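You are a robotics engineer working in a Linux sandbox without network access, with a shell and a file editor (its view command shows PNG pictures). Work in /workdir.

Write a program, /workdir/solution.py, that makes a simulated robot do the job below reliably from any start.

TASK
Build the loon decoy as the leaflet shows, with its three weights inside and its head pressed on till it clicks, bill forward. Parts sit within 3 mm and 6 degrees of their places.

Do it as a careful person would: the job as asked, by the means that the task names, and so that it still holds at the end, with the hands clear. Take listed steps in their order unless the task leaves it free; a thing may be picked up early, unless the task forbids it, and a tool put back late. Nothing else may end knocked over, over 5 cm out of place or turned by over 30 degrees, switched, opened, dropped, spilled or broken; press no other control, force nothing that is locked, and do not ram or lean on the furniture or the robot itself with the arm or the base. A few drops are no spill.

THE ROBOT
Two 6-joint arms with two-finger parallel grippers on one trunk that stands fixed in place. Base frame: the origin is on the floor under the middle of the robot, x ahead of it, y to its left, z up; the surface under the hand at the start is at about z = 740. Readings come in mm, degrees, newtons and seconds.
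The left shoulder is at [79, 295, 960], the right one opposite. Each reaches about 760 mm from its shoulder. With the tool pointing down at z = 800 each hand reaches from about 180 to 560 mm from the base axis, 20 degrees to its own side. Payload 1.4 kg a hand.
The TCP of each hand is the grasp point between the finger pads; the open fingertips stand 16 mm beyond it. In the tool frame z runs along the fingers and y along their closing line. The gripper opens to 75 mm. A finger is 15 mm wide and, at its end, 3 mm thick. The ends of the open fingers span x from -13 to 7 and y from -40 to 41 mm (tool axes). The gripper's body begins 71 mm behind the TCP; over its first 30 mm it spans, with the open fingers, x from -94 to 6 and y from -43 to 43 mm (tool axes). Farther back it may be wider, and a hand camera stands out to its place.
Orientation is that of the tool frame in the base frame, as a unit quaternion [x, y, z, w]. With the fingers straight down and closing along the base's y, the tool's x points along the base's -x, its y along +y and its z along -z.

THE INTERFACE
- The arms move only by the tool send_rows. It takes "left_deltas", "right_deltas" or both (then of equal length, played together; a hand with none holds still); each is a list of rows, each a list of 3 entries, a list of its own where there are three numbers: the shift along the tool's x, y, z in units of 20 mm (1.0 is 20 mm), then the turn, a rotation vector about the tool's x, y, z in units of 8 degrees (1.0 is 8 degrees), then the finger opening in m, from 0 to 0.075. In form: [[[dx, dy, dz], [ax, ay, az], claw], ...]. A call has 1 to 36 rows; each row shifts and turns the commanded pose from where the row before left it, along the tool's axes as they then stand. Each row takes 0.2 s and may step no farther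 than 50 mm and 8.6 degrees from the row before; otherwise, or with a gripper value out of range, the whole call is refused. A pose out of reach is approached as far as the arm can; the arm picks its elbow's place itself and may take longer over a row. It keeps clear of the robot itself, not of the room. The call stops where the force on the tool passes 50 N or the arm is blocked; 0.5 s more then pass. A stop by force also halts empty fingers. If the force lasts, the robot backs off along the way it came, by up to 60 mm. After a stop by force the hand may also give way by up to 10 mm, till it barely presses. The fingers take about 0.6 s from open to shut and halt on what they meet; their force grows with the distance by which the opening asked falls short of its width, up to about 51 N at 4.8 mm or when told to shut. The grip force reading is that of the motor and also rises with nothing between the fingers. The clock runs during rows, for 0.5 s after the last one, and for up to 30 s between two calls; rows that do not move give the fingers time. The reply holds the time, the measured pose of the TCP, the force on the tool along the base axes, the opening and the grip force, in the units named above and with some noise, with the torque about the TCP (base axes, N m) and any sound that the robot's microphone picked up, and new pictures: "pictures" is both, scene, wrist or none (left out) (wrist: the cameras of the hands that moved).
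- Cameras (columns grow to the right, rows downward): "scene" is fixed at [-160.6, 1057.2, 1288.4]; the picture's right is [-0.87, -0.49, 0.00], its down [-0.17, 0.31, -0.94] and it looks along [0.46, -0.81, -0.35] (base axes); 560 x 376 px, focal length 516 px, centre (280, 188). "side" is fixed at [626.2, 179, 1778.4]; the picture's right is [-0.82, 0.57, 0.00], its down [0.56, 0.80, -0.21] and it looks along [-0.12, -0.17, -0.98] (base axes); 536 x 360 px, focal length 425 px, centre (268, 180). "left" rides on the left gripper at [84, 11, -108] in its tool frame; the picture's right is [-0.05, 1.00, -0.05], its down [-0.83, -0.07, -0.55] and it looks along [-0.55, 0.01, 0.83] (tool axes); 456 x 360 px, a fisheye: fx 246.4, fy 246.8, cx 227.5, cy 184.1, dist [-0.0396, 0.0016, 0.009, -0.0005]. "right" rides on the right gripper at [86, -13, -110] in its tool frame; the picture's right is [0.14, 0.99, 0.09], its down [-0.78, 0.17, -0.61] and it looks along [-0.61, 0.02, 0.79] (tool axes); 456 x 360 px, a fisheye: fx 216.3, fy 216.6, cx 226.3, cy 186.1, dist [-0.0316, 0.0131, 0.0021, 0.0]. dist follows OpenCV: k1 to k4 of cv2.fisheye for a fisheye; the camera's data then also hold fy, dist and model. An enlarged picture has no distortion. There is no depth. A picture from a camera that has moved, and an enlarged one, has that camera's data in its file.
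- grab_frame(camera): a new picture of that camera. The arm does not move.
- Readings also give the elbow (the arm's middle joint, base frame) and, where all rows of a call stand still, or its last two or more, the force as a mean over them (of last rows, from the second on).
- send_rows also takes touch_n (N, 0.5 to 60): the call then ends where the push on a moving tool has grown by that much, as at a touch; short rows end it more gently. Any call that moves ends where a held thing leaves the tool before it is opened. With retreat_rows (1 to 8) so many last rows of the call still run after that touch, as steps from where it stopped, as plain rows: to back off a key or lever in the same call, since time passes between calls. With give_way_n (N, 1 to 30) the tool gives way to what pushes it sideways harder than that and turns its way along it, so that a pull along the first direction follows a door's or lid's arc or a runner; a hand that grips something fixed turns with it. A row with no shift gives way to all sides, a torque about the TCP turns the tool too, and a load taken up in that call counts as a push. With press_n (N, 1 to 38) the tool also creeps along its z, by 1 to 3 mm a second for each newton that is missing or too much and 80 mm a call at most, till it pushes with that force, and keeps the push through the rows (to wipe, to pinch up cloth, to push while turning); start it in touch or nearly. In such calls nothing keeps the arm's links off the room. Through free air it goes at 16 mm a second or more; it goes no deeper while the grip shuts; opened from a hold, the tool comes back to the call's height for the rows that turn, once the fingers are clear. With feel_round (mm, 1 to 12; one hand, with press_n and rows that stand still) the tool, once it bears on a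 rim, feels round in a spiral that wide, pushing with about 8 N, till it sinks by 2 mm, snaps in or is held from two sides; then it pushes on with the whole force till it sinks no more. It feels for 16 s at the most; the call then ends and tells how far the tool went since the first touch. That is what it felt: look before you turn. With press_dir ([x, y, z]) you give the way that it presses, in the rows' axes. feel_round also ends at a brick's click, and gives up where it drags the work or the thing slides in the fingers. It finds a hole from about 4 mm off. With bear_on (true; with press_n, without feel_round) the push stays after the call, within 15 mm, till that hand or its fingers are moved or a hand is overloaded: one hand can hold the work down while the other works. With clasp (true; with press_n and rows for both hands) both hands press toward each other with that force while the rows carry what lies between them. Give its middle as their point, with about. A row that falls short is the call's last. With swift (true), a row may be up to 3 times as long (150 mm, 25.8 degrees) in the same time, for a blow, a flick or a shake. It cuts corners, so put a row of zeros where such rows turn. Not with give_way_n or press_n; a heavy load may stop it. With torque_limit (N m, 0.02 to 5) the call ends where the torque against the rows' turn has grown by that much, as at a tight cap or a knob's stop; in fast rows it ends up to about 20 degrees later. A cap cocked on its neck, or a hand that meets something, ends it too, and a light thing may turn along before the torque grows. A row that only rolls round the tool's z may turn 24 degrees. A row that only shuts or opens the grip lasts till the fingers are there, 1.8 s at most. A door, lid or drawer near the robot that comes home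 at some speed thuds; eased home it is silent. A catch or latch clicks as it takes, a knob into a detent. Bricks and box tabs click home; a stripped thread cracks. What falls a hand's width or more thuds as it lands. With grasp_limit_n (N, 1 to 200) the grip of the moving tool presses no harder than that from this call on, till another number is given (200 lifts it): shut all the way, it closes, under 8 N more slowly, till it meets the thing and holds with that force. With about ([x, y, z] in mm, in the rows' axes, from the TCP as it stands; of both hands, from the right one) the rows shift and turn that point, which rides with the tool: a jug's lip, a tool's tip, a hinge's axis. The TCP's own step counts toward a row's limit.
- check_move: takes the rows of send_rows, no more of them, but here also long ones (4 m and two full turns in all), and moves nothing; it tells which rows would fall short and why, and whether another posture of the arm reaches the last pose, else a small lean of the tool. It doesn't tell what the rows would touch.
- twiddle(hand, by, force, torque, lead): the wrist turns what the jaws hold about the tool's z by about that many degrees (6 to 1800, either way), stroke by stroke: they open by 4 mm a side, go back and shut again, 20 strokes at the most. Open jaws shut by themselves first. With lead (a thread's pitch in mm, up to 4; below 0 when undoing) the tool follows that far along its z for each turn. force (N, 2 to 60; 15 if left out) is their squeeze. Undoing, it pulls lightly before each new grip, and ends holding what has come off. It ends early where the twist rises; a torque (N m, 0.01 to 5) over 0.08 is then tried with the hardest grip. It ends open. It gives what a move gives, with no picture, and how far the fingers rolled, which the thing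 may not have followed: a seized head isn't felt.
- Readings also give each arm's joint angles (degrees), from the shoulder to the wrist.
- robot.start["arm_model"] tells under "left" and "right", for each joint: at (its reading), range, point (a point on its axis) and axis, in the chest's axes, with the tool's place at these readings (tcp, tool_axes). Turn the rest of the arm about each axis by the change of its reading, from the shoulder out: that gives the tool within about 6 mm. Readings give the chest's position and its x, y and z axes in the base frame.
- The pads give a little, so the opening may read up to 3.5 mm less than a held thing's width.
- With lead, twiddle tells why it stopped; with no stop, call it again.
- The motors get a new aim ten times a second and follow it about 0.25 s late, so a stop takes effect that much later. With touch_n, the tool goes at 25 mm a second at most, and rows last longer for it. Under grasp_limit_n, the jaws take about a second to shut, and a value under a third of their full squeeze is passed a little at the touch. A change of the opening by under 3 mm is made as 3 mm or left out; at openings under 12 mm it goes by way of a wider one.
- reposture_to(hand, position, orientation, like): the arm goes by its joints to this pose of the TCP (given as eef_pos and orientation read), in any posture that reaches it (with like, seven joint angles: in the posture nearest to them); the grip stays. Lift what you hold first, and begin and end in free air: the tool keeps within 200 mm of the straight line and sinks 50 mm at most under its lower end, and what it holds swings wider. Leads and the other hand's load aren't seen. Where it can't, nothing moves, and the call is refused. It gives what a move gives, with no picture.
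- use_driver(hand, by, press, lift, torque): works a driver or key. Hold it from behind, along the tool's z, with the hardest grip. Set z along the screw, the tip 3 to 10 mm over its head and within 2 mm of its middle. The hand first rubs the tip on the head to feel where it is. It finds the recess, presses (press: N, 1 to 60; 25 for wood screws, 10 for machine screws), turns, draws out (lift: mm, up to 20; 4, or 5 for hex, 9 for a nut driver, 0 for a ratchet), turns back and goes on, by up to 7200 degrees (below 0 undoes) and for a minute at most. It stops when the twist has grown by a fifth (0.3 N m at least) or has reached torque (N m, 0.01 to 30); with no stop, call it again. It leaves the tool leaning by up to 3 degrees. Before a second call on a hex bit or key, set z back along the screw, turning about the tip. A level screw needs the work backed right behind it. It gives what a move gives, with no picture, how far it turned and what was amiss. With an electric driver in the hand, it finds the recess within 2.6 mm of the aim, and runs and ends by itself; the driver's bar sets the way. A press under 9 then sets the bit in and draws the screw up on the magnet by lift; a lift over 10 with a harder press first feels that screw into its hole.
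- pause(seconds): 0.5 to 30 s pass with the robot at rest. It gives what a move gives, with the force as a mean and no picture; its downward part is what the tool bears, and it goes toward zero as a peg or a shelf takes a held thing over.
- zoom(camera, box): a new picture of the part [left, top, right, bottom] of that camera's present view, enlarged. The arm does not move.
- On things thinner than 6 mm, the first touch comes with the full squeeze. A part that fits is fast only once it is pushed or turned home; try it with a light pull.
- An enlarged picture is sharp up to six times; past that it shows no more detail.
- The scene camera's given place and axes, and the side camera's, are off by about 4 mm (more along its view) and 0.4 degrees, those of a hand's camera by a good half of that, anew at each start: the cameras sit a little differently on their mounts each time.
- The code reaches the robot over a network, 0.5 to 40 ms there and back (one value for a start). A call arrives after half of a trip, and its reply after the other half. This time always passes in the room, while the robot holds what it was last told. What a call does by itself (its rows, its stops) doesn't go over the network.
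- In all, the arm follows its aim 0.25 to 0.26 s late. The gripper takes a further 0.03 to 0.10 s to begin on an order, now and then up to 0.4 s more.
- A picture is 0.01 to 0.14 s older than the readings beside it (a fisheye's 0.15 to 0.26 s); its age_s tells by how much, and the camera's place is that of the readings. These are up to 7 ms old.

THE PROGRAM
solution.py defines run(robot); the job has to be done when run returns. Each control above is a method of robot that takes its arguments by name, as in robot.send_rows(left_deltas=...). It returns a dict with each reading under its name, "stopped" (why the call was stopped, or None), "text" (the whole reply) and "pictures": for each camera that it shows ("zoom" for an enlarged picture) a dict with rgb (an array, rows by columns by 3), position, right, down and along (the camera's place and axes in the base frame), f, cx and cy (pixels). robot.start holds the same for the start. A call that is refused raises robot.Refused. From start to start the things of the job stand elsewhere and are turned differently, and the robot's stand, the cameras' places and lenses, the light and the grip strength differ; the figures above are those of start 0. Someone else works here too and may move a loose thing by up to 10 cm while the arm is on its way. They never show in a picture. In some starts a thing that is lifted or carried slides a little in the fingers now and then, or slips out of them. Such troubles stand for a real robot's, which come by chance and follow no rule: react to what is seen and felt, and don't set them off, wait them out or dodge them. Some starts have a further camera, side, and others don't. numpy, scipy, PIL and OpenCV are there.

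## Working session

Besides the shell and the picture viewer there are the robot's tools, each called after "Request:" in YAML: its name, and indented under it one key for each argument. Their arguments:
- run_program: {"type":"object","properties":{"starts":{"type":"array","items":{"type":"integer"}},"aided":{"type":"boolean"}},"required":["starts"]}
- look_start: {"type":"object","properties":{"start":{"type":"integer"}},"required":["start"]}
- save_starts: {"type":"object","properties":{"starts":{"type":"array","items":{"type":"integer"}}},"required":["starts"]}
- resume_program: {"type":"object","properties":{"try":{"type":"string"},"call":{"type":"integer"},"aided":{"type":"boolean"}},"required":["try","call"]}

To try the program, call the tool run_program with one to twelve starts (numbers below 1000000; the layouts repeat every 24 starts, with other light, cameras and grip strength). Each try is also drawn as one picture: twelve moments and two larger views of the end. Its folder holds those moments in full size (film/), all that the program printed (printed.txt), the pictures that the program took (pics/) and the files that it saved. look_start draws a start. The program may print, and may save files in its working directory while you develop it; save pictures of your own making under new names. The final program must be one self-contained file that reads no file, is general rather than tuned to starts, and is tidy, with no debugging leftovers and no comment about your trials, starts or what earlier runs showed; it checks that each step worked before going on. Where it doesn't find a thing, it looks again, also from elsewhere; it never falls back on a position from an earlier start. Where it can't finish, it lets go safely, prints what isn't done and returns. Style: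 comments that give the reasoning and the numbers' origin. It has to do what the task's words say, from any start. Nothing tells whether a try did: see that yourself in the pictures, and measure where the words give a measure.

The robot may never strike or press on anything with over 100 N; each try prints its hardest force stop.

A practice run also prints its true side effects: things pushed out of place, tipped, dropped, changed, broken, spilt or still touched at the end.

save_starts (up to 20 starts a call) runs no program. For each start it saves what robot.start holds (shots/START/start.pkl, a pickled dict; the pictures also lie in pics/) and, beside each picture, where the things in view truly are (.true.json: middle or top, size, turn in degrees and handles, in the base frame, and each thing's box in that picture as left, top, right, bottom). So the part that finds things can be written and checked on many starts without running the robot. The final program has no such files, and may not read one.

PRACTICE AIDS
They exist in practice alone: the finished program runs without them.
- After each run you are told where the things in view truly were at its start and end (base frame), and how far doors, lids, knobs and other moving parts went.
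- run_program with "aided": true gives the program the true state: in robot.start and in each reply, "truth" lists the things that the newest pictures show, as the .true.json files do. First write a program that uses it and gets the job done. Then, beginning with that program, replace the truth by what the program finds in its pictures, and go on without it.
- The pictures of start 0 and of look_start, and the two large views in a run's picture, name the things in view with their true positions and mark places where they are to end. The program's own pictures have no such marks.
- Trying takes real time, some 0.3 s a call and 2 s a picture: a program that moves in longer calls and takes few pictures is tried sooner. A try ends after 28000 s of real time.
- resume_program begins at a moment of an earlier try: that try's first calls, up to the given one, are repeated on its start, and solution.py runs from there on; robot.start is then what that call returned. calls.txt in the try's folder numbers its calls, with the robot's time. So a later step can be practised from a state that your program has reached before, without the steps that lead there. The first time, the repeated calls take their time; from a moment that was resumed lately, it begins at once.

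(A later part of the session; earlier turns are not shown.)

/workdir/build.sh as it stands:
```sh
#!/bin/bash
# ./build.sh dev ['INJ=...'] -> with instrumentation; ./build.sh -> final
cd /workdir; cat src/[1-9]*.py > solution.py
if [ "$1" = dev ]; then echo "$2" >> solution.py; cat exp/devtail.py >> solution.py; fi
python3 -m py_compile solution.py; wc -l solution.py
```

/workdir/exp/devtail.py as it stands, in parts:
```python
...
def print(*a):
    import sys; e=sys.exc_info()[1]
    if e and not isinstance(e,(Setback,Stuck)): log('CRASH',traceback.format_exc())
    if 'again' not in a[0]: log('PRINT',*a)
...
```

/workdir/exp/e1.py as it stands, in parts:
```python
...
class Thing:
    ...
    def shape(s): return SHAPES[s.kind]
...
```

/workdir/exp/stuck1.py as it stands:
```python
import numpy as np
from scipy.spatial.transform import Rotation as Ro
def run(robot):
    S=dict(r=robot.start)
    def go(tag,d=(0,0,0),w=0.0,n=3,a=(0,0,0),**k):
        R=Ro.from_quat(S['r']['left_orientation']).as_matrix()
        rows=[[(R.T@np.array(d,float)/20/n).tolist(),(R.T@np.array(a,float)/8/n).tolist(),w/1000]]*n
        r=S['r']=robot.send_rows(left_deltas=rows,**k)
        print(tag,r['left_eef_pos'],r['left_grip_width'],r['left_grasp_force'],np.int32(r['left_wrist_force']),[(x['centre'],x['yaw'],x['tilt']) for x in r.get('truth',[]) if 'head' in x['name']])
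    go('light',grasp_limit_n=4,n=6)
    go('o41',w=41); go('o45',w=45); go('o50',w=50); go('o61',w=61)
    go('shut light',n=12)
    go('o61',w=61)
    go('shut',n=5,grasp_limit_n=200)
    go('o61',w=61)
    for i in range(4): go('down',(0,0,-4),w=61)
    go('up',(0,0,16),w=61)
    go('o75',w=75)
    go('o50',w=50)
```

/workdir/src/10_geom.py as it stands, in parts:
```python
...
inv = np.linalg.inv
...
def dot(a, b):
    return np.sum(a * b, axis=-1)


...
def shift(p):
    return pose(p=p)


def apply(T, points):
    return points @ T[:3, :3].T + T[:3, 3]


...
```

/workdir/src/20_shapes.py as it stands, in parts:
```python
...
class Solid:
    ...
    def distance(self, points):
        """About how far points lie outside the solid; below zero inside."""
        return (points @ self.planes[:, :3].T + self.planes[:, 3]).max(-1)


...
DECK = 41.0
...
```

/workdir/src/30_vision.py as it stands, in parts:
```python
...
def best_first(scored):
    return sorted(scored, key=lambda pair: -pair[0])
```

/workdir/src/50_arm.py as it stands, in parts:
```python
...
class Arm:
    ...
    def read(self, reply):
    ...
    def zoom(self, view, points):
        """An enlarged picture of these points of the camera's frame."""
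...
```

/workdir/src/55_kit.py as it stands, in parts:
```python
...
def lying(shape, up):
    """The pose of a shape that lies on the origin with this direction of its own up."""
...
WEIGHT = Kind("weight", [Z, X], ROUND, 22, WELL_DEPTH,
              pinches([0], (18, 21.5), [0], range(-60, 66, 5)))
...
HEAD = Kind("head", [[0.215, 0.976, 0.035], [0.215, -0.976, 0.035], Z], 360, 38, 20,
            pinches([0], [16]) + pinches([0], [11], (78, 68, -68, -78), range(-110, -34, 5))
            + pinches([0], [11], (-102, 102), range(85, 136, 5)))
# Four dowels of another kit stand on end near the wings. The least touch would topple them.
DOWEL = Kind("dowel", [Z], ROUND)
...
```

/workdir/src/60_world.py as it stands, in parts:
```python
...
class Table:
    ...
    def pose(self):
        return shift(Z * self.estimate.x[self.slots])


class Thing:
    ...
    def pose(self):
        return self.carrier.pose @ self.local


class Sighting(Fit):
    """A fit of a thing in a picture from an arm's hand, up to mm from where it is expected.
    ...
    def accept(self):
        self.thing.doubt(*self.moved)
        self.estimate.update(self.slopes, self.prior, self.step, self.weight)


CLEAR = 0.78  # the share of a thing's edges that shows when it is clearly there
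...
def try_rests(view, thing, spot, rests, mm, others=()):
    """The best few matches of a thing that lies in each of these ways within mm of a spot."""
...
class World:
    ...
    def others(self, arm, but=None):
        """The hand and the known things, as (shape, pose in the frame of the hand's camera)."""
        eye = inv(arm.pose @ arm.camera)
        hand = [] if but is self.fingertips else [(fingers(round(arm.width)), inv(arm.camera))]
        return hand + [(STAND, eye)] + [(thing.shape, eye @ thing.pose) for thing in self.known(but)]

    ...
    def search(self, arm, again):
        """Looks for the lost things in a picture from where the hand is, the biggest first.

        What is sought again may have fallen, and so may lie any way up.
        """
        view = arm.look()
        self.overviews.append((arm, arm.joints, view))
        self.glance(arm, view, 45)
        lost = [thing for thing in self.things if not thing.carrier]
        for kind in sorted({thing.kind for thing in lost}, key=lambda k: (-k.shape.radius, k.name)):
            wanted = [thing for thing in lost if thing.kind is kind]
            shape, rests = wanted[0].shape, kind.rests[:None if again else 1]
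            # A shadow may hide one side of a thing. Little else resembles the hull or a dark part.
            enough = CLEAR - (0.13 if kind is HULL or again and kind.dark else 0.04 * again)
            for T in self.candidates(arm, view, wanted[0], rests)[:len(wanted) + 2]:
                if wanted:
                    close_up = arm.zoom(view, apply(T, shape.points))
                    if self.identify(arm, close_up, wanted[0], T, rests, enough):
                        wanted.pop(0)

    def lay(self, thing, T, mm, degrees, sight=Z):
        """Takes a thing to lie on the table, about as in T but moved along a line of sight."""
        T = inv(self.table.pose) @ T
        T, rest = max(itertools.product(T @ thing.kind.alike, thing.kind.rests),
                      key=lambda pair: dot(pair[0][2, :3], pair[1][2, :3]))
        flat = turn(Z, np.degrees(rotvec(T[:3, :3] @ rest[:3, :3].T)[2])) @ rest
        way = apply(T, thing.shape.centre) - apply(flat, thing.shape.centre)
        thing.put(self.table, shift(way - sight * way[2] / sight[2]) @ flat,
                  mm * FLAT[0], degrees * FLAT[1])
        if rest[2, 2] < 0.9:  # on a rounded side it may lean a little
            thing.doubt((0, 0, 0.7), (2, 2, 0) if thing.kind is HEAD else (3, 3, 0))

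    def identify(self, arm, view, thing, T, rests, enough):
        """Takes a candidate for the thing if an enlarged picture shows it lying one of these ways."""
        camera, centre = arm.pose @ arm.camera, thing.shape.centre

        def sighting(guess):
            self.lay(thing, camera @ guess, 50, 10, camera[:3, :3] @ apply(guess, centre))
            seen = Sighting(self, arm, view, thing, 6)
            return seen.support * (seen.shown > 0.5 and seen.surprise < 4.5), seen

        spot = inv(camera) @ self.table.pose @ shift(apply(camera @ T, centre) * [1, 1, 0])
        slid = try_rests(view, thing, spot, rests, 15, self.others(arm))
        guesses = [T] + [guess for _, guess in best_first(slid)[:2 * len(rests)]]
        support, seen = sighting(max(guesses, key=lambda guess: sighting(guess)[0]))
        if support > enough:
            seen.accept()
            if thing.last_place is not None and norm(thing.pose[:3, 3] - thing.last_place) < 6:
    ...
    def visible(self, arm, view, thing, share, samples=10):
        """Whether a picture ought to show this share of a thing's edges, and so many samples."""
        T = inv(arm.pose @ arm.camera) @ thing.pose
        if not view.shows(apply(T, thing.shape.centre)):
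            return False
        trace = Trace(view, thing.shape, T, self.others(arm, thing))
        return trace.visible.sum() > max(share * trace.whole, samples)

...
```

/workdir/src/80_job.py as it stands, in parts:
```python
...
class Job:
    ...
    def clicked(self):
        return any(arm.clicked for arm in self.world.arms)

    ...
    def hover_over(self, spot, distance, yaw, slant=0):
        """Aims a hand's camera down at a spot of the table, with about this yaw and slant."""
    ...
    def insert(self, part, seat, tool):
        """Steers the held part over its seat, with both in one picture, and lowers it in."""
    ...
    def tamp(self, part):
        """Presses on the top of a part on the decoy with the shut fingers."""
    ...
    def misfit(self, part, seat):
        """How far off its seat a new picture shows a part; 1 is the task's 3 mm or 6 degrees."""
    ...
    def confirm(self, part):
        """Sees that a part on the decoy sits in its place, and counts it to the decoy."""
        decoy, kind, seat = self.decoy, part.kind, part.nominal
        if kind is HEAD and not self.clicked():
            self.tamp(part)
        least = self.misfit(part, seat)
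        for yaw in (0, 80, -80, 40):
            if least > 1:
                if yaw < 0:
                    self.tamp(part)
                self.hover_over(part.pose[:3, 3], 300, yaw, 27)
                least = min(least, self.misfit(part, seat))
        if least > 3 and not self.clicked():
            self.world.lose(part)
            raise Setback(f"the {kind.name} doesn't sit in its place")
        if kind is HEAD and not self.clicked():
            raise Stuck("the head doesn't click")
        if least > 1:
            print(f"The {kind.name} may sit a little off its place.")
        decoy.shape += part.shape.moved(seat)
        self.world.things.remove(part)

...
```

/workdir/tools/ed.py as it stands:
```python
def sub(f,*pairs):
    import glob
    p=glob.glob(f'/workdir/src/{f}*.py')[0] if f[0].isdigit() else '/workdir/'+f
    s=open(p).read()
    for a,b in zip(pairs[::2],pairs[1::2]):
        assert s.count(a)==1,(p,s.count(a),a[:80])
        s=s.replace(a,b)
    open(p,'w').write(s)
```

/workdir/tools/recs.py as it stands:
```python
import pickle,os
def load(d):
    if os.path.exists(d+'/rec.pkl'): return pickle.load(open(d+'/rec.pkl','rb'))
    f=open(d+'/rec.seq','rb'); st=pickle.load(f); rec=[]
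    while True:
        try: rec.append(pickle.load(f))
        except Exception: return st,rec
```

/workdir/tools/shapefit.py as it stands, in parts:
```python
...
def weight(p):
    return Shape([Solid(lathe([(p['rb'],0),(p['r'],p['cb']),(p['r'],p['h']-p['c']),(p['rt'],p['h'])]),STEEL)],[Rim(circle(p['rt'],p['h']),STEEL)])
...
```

Request:
resume_program:
  try: "040_start227"
  call: 192
  aided: true

```text
start 227: the program ran to its end; ended at 327 s after 38 calls; force stops 0; side effects: none; picture: runs/041_start227/film.png
truly, at the start (base frame, mm): decoy hull middle [422.0, 93.0, 785.0], turned -160.0 degrees; decoy wing middle [478.0, 276.0, 758.0], turned -97.0 degrees; decoy wing middle [369.0, 253.0, 758.0], turned -108.0 degrees; ballast weight middle [669.0, -256.0, 759.0], turned -69.0 degrees; ballast weight middle [398.0, -305.0, 759.0], turned 104.0 degrees; ballast weight middle [614.0, -227.0, 759.0], turned -162.0 degrees; decoy back middle [223.0, 237.0, 769.0], turned -49.0 degrees; decoy tail middle [554.0, -54.0, 758.0], turned 127.0 degrees; striped collar middle [297.0, -102.0, 754.0], turned 52.0 degrees; decoy head middle [539.0, -328.0, 759.0], turned -3.0 degrees; reel rung middle [325.0, 480.0, 776.0], turned -133.0 degrees; reel rung middle [413.0, 511.0, 776.0], turned -33.0 degrees; reel rung middle [455.0, 540.0, 776.0], turned -35.0 degrees; reel rung middle [388.0, 567.0, 776.0], turned -71.0 degrees
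truly, at the end (base frame, mm): decoy hull middle [422.0, 93.0, 785.0], turned -160.0 degrees; decoy wing middle [420.0, 52.0, 798.0], turned -160.0 degrees; decoy wing middle [395.0, 124.0, 798.0], turned -160.0 degrees; ballast weight middle [669.0, -256.0, 759.0], turned -69.0 degrees; ballast weight middle [398.0, -305.0, 759.0], turned 104.0 degrees; ballast weight middle [455.0, 108.0, 793.0], turned -48.0 degrees; decoy back middle [223.0, 237.0, 769.0], turned -49.0 degrees; decoy tail middle [554.0, -54.0, 758.0], turned 127.0 degrees; striped collar middle [297.0, -102.0, 754.0], turned 52.0 degrees; decoy head middle [539.0, -328.0, 759.0], turned -3.0 degrees; decoy leaflet middle [784.0, 68.0, 879.0], turned -88.0 degrees; reel rung middle [325.0, 480.0, 776.0], turned -133.0 degrees; reel rung middle [413.0, 511.0, 776.0], turned -33.0 degrees; reel rung middle [455.0, 540.0, 776.0], turned -35.0 degrees
```

```bash
cd /workdir && grep -vE "hull mm|tail mm|back mm|mm1[05] " runs/041_start227/log.txt | cut -c1-150 | head -50
```

```text
ADVANCE weight [c192 cpu38]
      k501 weight mm0 sup 0.59 sh 0.69 sur 0.8 [-0.3  0.2  1.9] [-0.9 -1.1  0.5]
      k501 weight mm10L sup 0.60 sh 0.71 sur 1.0 [9.2 1.8 1.7] [-1.7  0.3  3.2]
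      k502 weight mm0 sup 0.47 sh 0.69 sur 1.6 [1.3 0.3 1.3] [-3.5 -0.3 -0. ]
      k502 weight mm15L sup 0.55 sh 0.75 sur 2.6 [2.2 0.8 6.8] [-3.8  4.5  1.8]
    misfit 1.15
      k503 weight mm0 sup 0.30 sh 0.70 sur 0.8 [-0.6 -0.1 -2.2] [-0.6 -1.  -0.1]
      k503 weight mm10L sup 0.49 sh 0.74 sur 0.8 [-4.   9.5  1.9] [-0.1 -1.2 -2.3]
      k504 weight mm0 sup 0.21 sh 0.68 sur 1.3 [ 1.6 -0.5 -2.4] [-0.5  1.8 -0.9]
      k504 weight mm15L sup 0.39 sh 0.67 sur 1.7 [ 6.6 -5.3 -4.1] [-2.1  3.9  2.4]
    misfit inf
      k505 weight mm0 sup 0.46 sh 0.72 sur 1.2 [-0.9  1.1 -2. ] [-1.5 -1.3  0.1]
      k505 weight mm10L sup 0.53 sh 0.73 sur 0.3 [-2.6  3.8  0. ] [ 0.2 -0.  -1.1]
      k506 weight mm0 sup 0.32 sh 0.70 sur 1.4 [ 0.4  1.2 -2.9] [-1.3 -0.5 -0.1]
      k506 weight mm15L sup 0.34 sh 0.71 sur 0.7 [-1.4  2.3 -2.2] [ 0.6 -1.3  2.3]
    misfit inf
  tamp weight [c207 cpu41]
    reach True [0.8 1.  0.7] F [-1.6, -1.0, 1.3]
    ! stopped in row 3 (left hand): touch
    ! stopped in row 2 (left hand): touch
    reach False [-2.7 -0.3 12.5] F [-3.8, 2.2, 0.9]
  PRESS [1, 6, 15, 6]
      k509 weight mm0 sup 0.71 sh 0.70 sur 2.0 [ 1.6  1.9 -2.5] [-3.2  1.8  0. ]
      k509 weight mm10L sup 0.64 sh 0.70 sur 0.5 [ 3.   2.9 -0.6] [ 0.1  0.5 -4.3]
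      k510 weight mm0 sup 0.44 sh 0.65 sur 3.0 [-2.8 -0.1 -7.3] [ 1.5 -7.2  1.5]
      k510 weight mm15L sup 0.55 sh 0.74 sur 3.3 [8.7 2.2 8. ] [-2.8  8.1  7.7]
    misfit 1.28
      k511 weight mm0 sup 0.36 sh 0.70 sur 1.0 [-0.1  1.  -1.8] [-1.5 -0.2  0. ]
      k511 weight mm10L sup 0.50 sh 0.70 sur 0.8 [ 8.6 -1.1 -0.5] [-0.6  1.4 -2. ]
      k512 weight mm0 sup 0.24 sh 0.73 sur 1.5 [0.5 3.2 3.4] [-2.7  1.9 -0.3]
      k512 weight mm15L sup 0.37 sh 0.76 sur 1.9 [4.8 2.7 7.5] [ 3.6  1.4 -1.5]
    misfit inf
PRINT The weight may sit a little off its place.
  SEATED weight [0. 0. 0.] [c230 cpu43]
END done 1 [c230 cpu43] pics 512
```

```bash
cd /workdir && sed -n '/^def slide/,$p' src/30_vision.py; sed -n '/^def make_hull/,/^def /p' src/20_shapes.py; grep -n "snap" -c runs/040_start220/log.txt; python3 - <<'E'
import sys; sys.path.insert(0,'tools')
import recs
st,rec=recs.load('runs/040_start226')
k=next(i for i,(n,r,t) in enumerate(rec) if 'snap' in r['text']); print(k+1,rec[k][1]['left_grasp_force'],rec[k][1]['left_grip_width'],rec[k][1]['right_grip_width'])
E
```

```text
def slide(view, shape, guesses, mm, others=()):
    """Slides each guessed pose up to mm across the picture to where its edges match best.

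    Returns (score, pose) pairs, best first. The picture is shrunk so that the search is coarse.
    """
    centre = apply(guesses[0], shape.centre)
    scale = view.scale(centre)
    shrink = 1.5 ** min(0, round(np.log(np.clip(28 / shape.radius, 0.42, 1.3) / scale) / 0.4))
    n = min(int(mm * scale * shrink) + 1, BORDER - 1)
    windows = sliding_window_view(view.slopes(shrink, int(10 * scale * shrink) | 1),
                                  (2 * n + 1, 2 * n + 1), axis=(1, 2))
    nearness = 1 - 0.05 * (np.mgrid[-n:n + 1, -n:n + 1] ** 2).sum(0) / n ** 2
    sideways = np.linalg.svd(centre[None])[2][1:]
    per_mm = view.project(centre + sideways) - view.project(centre)
    out = []
    for T in guesses:
        trace = Trace(view, shape, T, others, pixels=3 / shrink)
        score = np.zeros(nearness.shape)
        for tone in np.unique(trace.tone[trace.visible]):
            use = trace.visible & (trace.tone == tone)
            u, v = np.rint((trace.uv[use] + 0.5) * shrink - 0.5).astype(int).T + BORDER - n
            dx, dy = windows[int(tone == CHECKED), v, u].transpose(1, 0, 3, 4, 2)
            nx, ny = trace.normal[use].T.astype(np.float32)[:, :, None, None, None]
            across, along = contrast(dx * nx + dy * ny, tone), contrast(dy * nx - dx * ny, tone)
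            score += np.clip(across - np.abs(along), 0, 1).sum(0)
        score *= nearness / max(trace.visible.sum(), 0.4 * trace.whole)
        row, column = np.unravel_index(score.argmax(), score.shape)
        move = np.linalg.solve(per_mm.T, (np.array([column, row]) - n) / shrink) @ sideways
        out.append((score.max(), shift(move) @ T))
    return best_first(out)


def best_first(scored):
    return sorted(scored, key=lambda pair: -pair[0])


def make_hull():
    deck = oval(DECK, 134.9, 56.7, 2.34, 0.13)
    belly = [oval(z, a, b, 2.34, 0.13) for z, a, b in ((0, 95, 41), (12, 124, 52), (25, 133, 55))]
    small = [(4, DECK), (4, DECK + 15.8), (2.3, DECK + 17.8)]
    pegs = [lathe(small, x, y, 12) for x, y in
            ((-30, 36.6), (-30, -36.6), (35, 36.6), (35, -36.6), (87, 0), (112, 0))]
    pegs.append(lathe([(5.9, DECK), (5.9, DECK + 33.4), (3.6, DECK + 36)], NECK, 0, 16))
    body = Solid(np.vstack(belly + [deck]), PALE, DECK - 0.5)
    return Shape([body] + [Solid(peg, SHADED) for peg in pegs],
                 [Rim(circle(11.4, DECK, x), SHADED) for x in WELLS])


def make_wing(side):
2
435 0.0 54.8 37.8
```

```bash
cd /workdir && cat > /tmp/e.py <<'E'
exec(open('tools/ed.py').read())
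sub('60','''                        wanted.pop(0)

''','''                        wanted.pop(0)
            if wanted and again and kind is WEIGHT and self.decoy.carrier:
                if self.visible(arm, view, self.decoy, 0.7):
                    self.search_deck(arm, view, wanted[0])

    def search_deck(self, arm, view, weight):
        """Looks for a lost weight on the deck, where it may stand, lie, or lean in a well."""
        eye, decoy = inv(arm.pose @ arm.camera), self.decoy
        view, slid, found = arm.zoom(view, apply(eye @ decoy.pose, decoy.shape.points)), [], []
        for x in range(-100, 101, 40):
            slid += try_rests(view, weight, eye @ decoy.pose @ shift([x, 0, DECK]),
                              WEIGHT.rests + [IN_THE_RIM], 35, self.others(arm))

        def sighting(guess):
            sight = apply(guess, weight.shape.centre) @ eye[:3, :3]
            self.lay(weight, inv(eye) @ guess, 50, 20, sight, WEIGHT.rests + [IN_THE_RIM], DECK)
            return Sighting(self, arm, view, weight, 6)

        for _, guess in best_first(slid)[:10]:
            seen = sighting(guess)
            centre = apply(inv(eye @ decoy.pose) @ seen.pose, weight.shape.centre)
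            if min(solid.distance(centre) for solid in decoy.shape.solids) > 5:  # not a seated one
                found.append((seen.support * (seen.shown > 0.5), guess))
        if found and best_first(found)[0][0] > CLEAR - 0.04:
            sighting(best_first(found)[0][1]).accept()
        else:
            weight.carrier = None

''','''    def lay(self, thing, T, mm, degrees, sight=Z):
        """Takes a thing to lie on the table, about as in T but moved along a line of sight."""
        T = inv(self.table.pose) @ T
        T, rest = max(itertools.product(T @ thing.kind.alike, thing.kind.rests),
                      key=lambda pair: dot(pair[0][2, :3], pair[1][2, :3]))
''','''    def lay(self, thing, T, mm, degrees, sight=Z, rests=()):
        """Takes a thing to lie at rest, about as in T but moved along a line of sight."""
        T = inv(self.table.pose) @ T
        T, rest = max(itertools.product(T @ thing.kind.alike, rests or thing.kind.rests),
                      key=lambda pair: dot(pair[0][2, :3], pair[1][2, :3]))
''','''eye @ decoy.pose @ shift([x, 0, DECK]),
                              WEIGHT.rests + [IN_THE_RIM], 35, self.others(arm))''','''eye @ decoy.pose @ shift(x * X), ON_DECK, 35,
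                              self.others(arm))''','sight, WEIGHT.rests + [IN_THE_RIM], DECK)','sight, ON_DECK)')
sub('55','''# Four dowels''','''# A weight that has missed its well may stand or lie on the deck, or lean on the well's rim.
ON_DECK = [shift(DECK * Z) @ rest for rest in WEIGHT.rests]
ON_DECK.append(shift((DECK - 8) * Z) @ lying(WEIGHT.shape, [0.47, 0, 0.88]))
# Four dowels''')
sub('80','''        least = self.misfit(part, seat)
        for yaw in (0, 80, -80, 40):
            if least > 1:
                if yaw < 0:
                    self.tamp(part)
                self.hover_over(part.pose[:3, 3], 300, yaw, 27)
                least = min(least, self.misfit(part, seat))
        if least > 3 and not self.clicked():
''','''        misfits = [self.misfit(part, seat)]
        for yaw in (0, 80, -80, 40):
            if min(misfits) > 1:
                if yaw < 0 and np.median(misfits) < 3 and kind is not HEAD:
                    self.tamp(part)
                self.hover_over(part.pose[:3, 3], 300, yaw, 27)
                misfits.append(self.misfit(part, seat))
        if min(misfits) > 1 and np.median(misfits) > 3 and not self.clicked():
''','''        if least > 1:
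''','''        if min(misfits) > 1:
''')
E
python3 /tmp/e.py; ./build.sh dev "INJ=dict(resume=('040_start227',192),upto=1)"
```

```text
2106 solution.py
```

Request:
resume_program:
  try: "040_start227"
  call: 192
  aided: true

```text
start 227: the program ran to its end; ended at 380 s after 71 calls; force stops 0; side effects: none; picture: runs/042_start227/film.png
truly, at the start (base frame, mm): decoy hull middle [422.0, 93.0, 785.0], turned -160.0 degrees; decoy wing middle [478.0, 276.0, 758.0], turned -97.0 degrees; decoy wing middle [369.0, 253.0, 758.0], turned -108.0 degrees; ballast weight middle [669.0, -256.0, 759.0], turned -69.0 degrees; ballast weight middle [398.0, -305.0, 759.0], turned 104.0 degrees; ballast weight middle [614.0, -227.0, 759.0], turned -162.0 degrees; decoy back middle [223.0, 237.0, 769.0], turned -49.0 degrees; decoy tail middle [554.0, -54.0, 758.0], turned 127.0 degrees; striped collar middle [297.0, -102.0, 754.0], turned 52.0 degrees; decoy head middle [539.0, -328.0, 759.0], turned -3.0 degrees; reel rung middle [325.0, 480.0, 776.0], turned -133.0 degrees; reel rung middle [413.0, 511.0, 776.0], turned -33.0 degrees; reel rung middle [455.0, 540.0, 776.0], turned -35.0 degrees; reel rung middle [388.0, 567.0, 776.0], turned -71.0 degrees
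truly, at the end (base frame, mm): decoy hull middle [422.0, 93.0, 785.0], turned -160.0 degrees; decoy wing middle [420.0, 52.0, 798.0], turned -160.0 degrees; decoy wing middle [395.0, 124.0, 798.0], turned -160.0 degrees; ballast weight middle [669.0, -256.0, 759.0], turned -69.0 degrees; ballast weight middle [398.0, -305.0, 759.0], turned 104.0 degrees; ballast weight middle [456.0, 106.0, 787.0], turned 38.0 degrees; decoy back middle [223.0, 237.0, 769.0], turned -49.0 degrees; decoy tail middle [554.0, -54.0, 758.0], turned 127.0 degrees; striped collar middle [297.0, -102.0, 754.0], turned 52.0 degrees; decoy head middle [539.0, -328.0, 759.0], turned -3.0 degrees; decoy leaflet middle [784.0, 68.0, 879.0], turned -88.0 degrees; reel rung middle [325.0, 480.0, 776.0], turned -133.0 degrees; reel rung middle [413.0, 511.0, 776.0], turned -33.0 degrees; reel rung middle [455.0, 540.0, 776.0], turned -35.0 degrees; reel knob middle [589.0, 520.0, 756.0], turned -63.0 degrees
```

```bash
cd /workdir && grep -E "^ {0,4}[a-zA-Z]|weight mm6" runs/042_start227/log.txt | cut -c1-150 | head -40; python3 - <<'E'
s=open('exp/stuck1.py').read().split("    go('light'")[0].replace('left','right')
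s+='''    for i in range(5): go('down',(0,0,-4),n=1)
    go('up',(0,0,34)); go('open',w=60)
'''
open('solution.py','w').write(s)
E
```

```text
ADVANCE weight [c192 cpu39]
    misfit 1.11
    misfit 3.57
    misfit inf
    misfit 1.47
    misfit inf
    LOSE weight
  SETBACK the weight doesn't sit in its place [c218 cpu43]
ADVANCE weight [c219 cpu43]
  look_over [457.5 102.7 772.7] 340 0 True [c219 cpu43]
      k512 weight mm6 sup 0.40 sh 0.63 sur 1.6 [ 0.4 -0.  -6.3] [-13.8   2.3   0.4]
      k512 weight mm6 sup 0.00 sh 0.00 sur 0.9 [-5.2 -2.1 -6.2] [ 0.  0. -0.]
      k512 weight mm6 sup 0.00 sh 0.00 sur 0.1 [-0.3 -0.4  0.3] [ 0. -0.  0.]
      k512 weight mm6 sup 0.36 sh 0.63 sur 0.2 [0.  1.6 0.8] [-0.1  0.5  0.5]
      k512 weight mm6 sup 0.00 sh 0.00 sur 0.9 [-1.2  6.3 -5.2] [-0. -0.  0.]
      k512 weight mm6 sup 0.40 sh 0.63 sur 1.6 [ 0.4 -0.  -6.3] [-13.8   2.3   0.4]
      k513 weight mm6 sup 0.40 sh 1.00 sur 0.3 [-1.   2.7 -1.1] [ 0.   0.1 -0.2]
      k513 weight mm6 sup 0.44 sh 1.00 sur 1.6 [-9.  -7.2  1.8] [ 7.   0.3 -0.3]
      k513 weight mm6 sup 0.46 sh 1.00 sur 1.6 [-8.   6.2 -3.2] [8.3 1.2 0.2]
      k513 weight mm6 sup 0.45 sh 1.00 sur 0.9 [-4.4 -4.6  3.6] [-1.   1.4 -0.5]
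      k513 weight mm6 sup 0.40 sh 1.00 sur 1.5 [ 4.7 -4.4  7.4] [-0.1 -0.1  7.9]
      k513 weight mm6 sup 0.46 sh 1.00 sur 1.6 [-8.   6.2 -3.2] [8.3 1.2 0.2]
      k514 weight mm6 sup 0.50 sh 1.00 sur 0.5 [ 3.1 -3.3 -1.2] [ 0.3 -0.5  0. ]
      k514 weight mm6 sup 0.48 sh 1.00 sur 0.7 [ 3.4 -3.4 -0.7] [ 1.5 -1.1  0. ]
      k514 weight mm6 sup 0.49 sh 1.00 sur 0.6 [3.4 3.3 0.9] [ 2.2  0.3 -0.2]
      k514 weight mm6 sup 0.40 sh 1.00 sur 1.0 [ 5.3 -5.1 -1. ] [ 5.9 -0.   0.4]
      k514 weight mm6 sup 0.27 sh 1.00 sur 0.1 [0.1 1.3 0.2] [-0.   0.   0.1]
      k514 weight mm6 sup 0.50 sh 1.00 sur 0.5 [ 3.1 -3.3 -1.2] [ 0.3 -0.5  0. ]
      k515 weight mm6 sup 0.37 sh 1.00 sur 1.2 [ 2.5 -2.9  6.4] [ 0.   0.1 -0.2]
      k515 weight mm6 sup 0.62 sh 0.87 sur 1.5 [-1.   1.8 -4.1] [ 8.8 -3.3 14.9]
      k515 weight mm6 sup 0.63 sh 0.90 sur 1.3 [-1.1  0.3 -4.4] [ 2.1 -3.2  3.2]
      k515 weight mm6 sup 0.87 sh 0.98 sur 0.3 [-0.3  0.4 -0.4] [ 0.2 -0.8  1.3]
      k515 weight mm6 sup 0.87 sh 0.98 sur 0.3 [-0.4 -0.1 -0.3] [ 0.2 -0.8  1.3]
      k515 weight mm6 sup 0.61 sh 0.94 sur 1.9 [-1.5  1.9 -4. ] [15.7 -2.6 25.6]
      k515 weight mm6 sup 0.86 sh 0.97 sur 0.8 [-0.6  0.6 -0.3] [ 7.4 -0.7 12.5]
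      k515 weight mm6 sup 0.86 sh 0.97 sur 0.7 [-0.4 -0.3 -0.4] [ -6.7  -0.8 -10.2]
      k515 weight mm6 sup 0.46 sh 0.89 sur 0.7 [-1.4 -0.6 -3.6] [0.6 0.1 1. ]
      k515 weight mm6 sup 0.63 sh 0.90 sur 1.3 [ 0.   1.9 -5.1] [ 2.  -3.2  3.1]
      k515 weight mm6 sup 0.87 sh 0.98 sur 0.3 [-0.3  0.4 -0.4] [ 0.2 -0.8  1.3]
  pick left [458.  99. 782.] yaw -84 tilt 29 | tool [457. 113. 810.] yaw -67 tilt 24 roll -8 pad [ 0.   0.  21.5] slack 49 [c227 cpu58]
```

Request:
resume_program:
  try: "040_start226"
  call: 435
  aided: true

```text
start 226: the program ran to its end; ended at 589 s after 7 calls; force stops 0; side effects: the hand isn't clear of loon collar; picture: runs/043_start226/film.png
truly, at the start (base frame, mm): decoy hull middle [388.0, -146.0, 772.0], turned -26.0 degrees; decoy wing middle [523.0, 145.0, 746.0], turned -72.0 degrees; decoy wing middle [377.0, 152.0, 746.0], turned -120.0 degrees; ballast weight middle [400.0, -352.0, 747.0], turned -7.0 degrees; ballast weight middle [235.0, -241.0, 747.0], turned -173.0 degrees; ballast weight middle [561.0, -155.0, 747.0], turned 91.0 degrees; decoy back middle [604.0, 74.0, 756.0], turned -94.0 degrees; decoy tail middle [445.0, -310.0, 745.0], turned -106.0 degrees; striped collar middle [499.0, -392.0, 741.0], turned 169.0 degrees; decoy head middle [307.0, -526.0, 746.0], turned -140.0 degrees; reel rung middle [408.0, 303.0, 764.0], turned -109.0 degrees; reel rung middle [490.0, 340.0, 764.0], turned -80.0 degrees
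truly, at the end (base frame, mm): decoy hull middle [384.0, -147.0, 772.0], turned -24.0 degrees; decoy wing middle [415.0, -118.0, 786.0], turned -24.0 degrees; decoy wing middle [383.0, -188.0, 786.0], turned -24.0 degrees; ballast weight middle [421.0, -163.0, 775.0], turned 89.0 degrees; ballast weight middle [351.0, -132.0, 775.0], turned 174.0 degrees; ballast weight middle [386.0, -147.0, 775.0], turned 160.0 degrees; decoy back middle [386.0, -147.0, 796.0], turned 155.0 degrees; decoy tail middle [487.0, -193.0, 785.0], turned -25.0 degrees; striped collar middle [297.0, -108.0, 781.0], turned -123.0 degrees; decoy head middle [268.0, -94.0, 824.0], turned -25.0 degrees; reel rung middle [408.0, 303.0, 764.0], turned -109.0 degrees; reel rung middle [456.0, 388.0, 764.0], turned -56.0 degrees; reel wall plate middle [497.0, 496.0, 796.0], turned -53.0 degrees
down [299.3, -101.9, 813.9] 37.8 59.4 [ 2 -2 23] [([273.0, -93.0, 824.0], -25.0, 1)]
down [297.1, -103.3, 811.5] 37.8 60.5 [ 3 -2 28] [([273.0, -93.0, 824.0], -25.0, 1)]
down [296.1, -103.9, 809.3] 37.8 60.1 [ 4 -3 33] [([273.0, -93.0, 824.0], -25.0, 1)]
down [295.7, -103.6, 808.3] 37.8 59.9 [ 4 -6 40] [([273.0, -93.0, 824.0], -25.0, 0)]
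down [295.2, -103.6, 805.6] 37.8 59.7 [ 4 -5 41] [([273.0, -93.0, 824.0], -25.0, 0)]
up [297.0, -102.9, 820.7] 37.8 60.0 [ 0  0 -7] [([270.0, -95.0, 831.0], -25.0, 0)]
open [297.9, -103.6, 819.4] 59.8 0.1 [0 0 0] [([268.0, -94.0, 824.0], -25.0, 2)]
```

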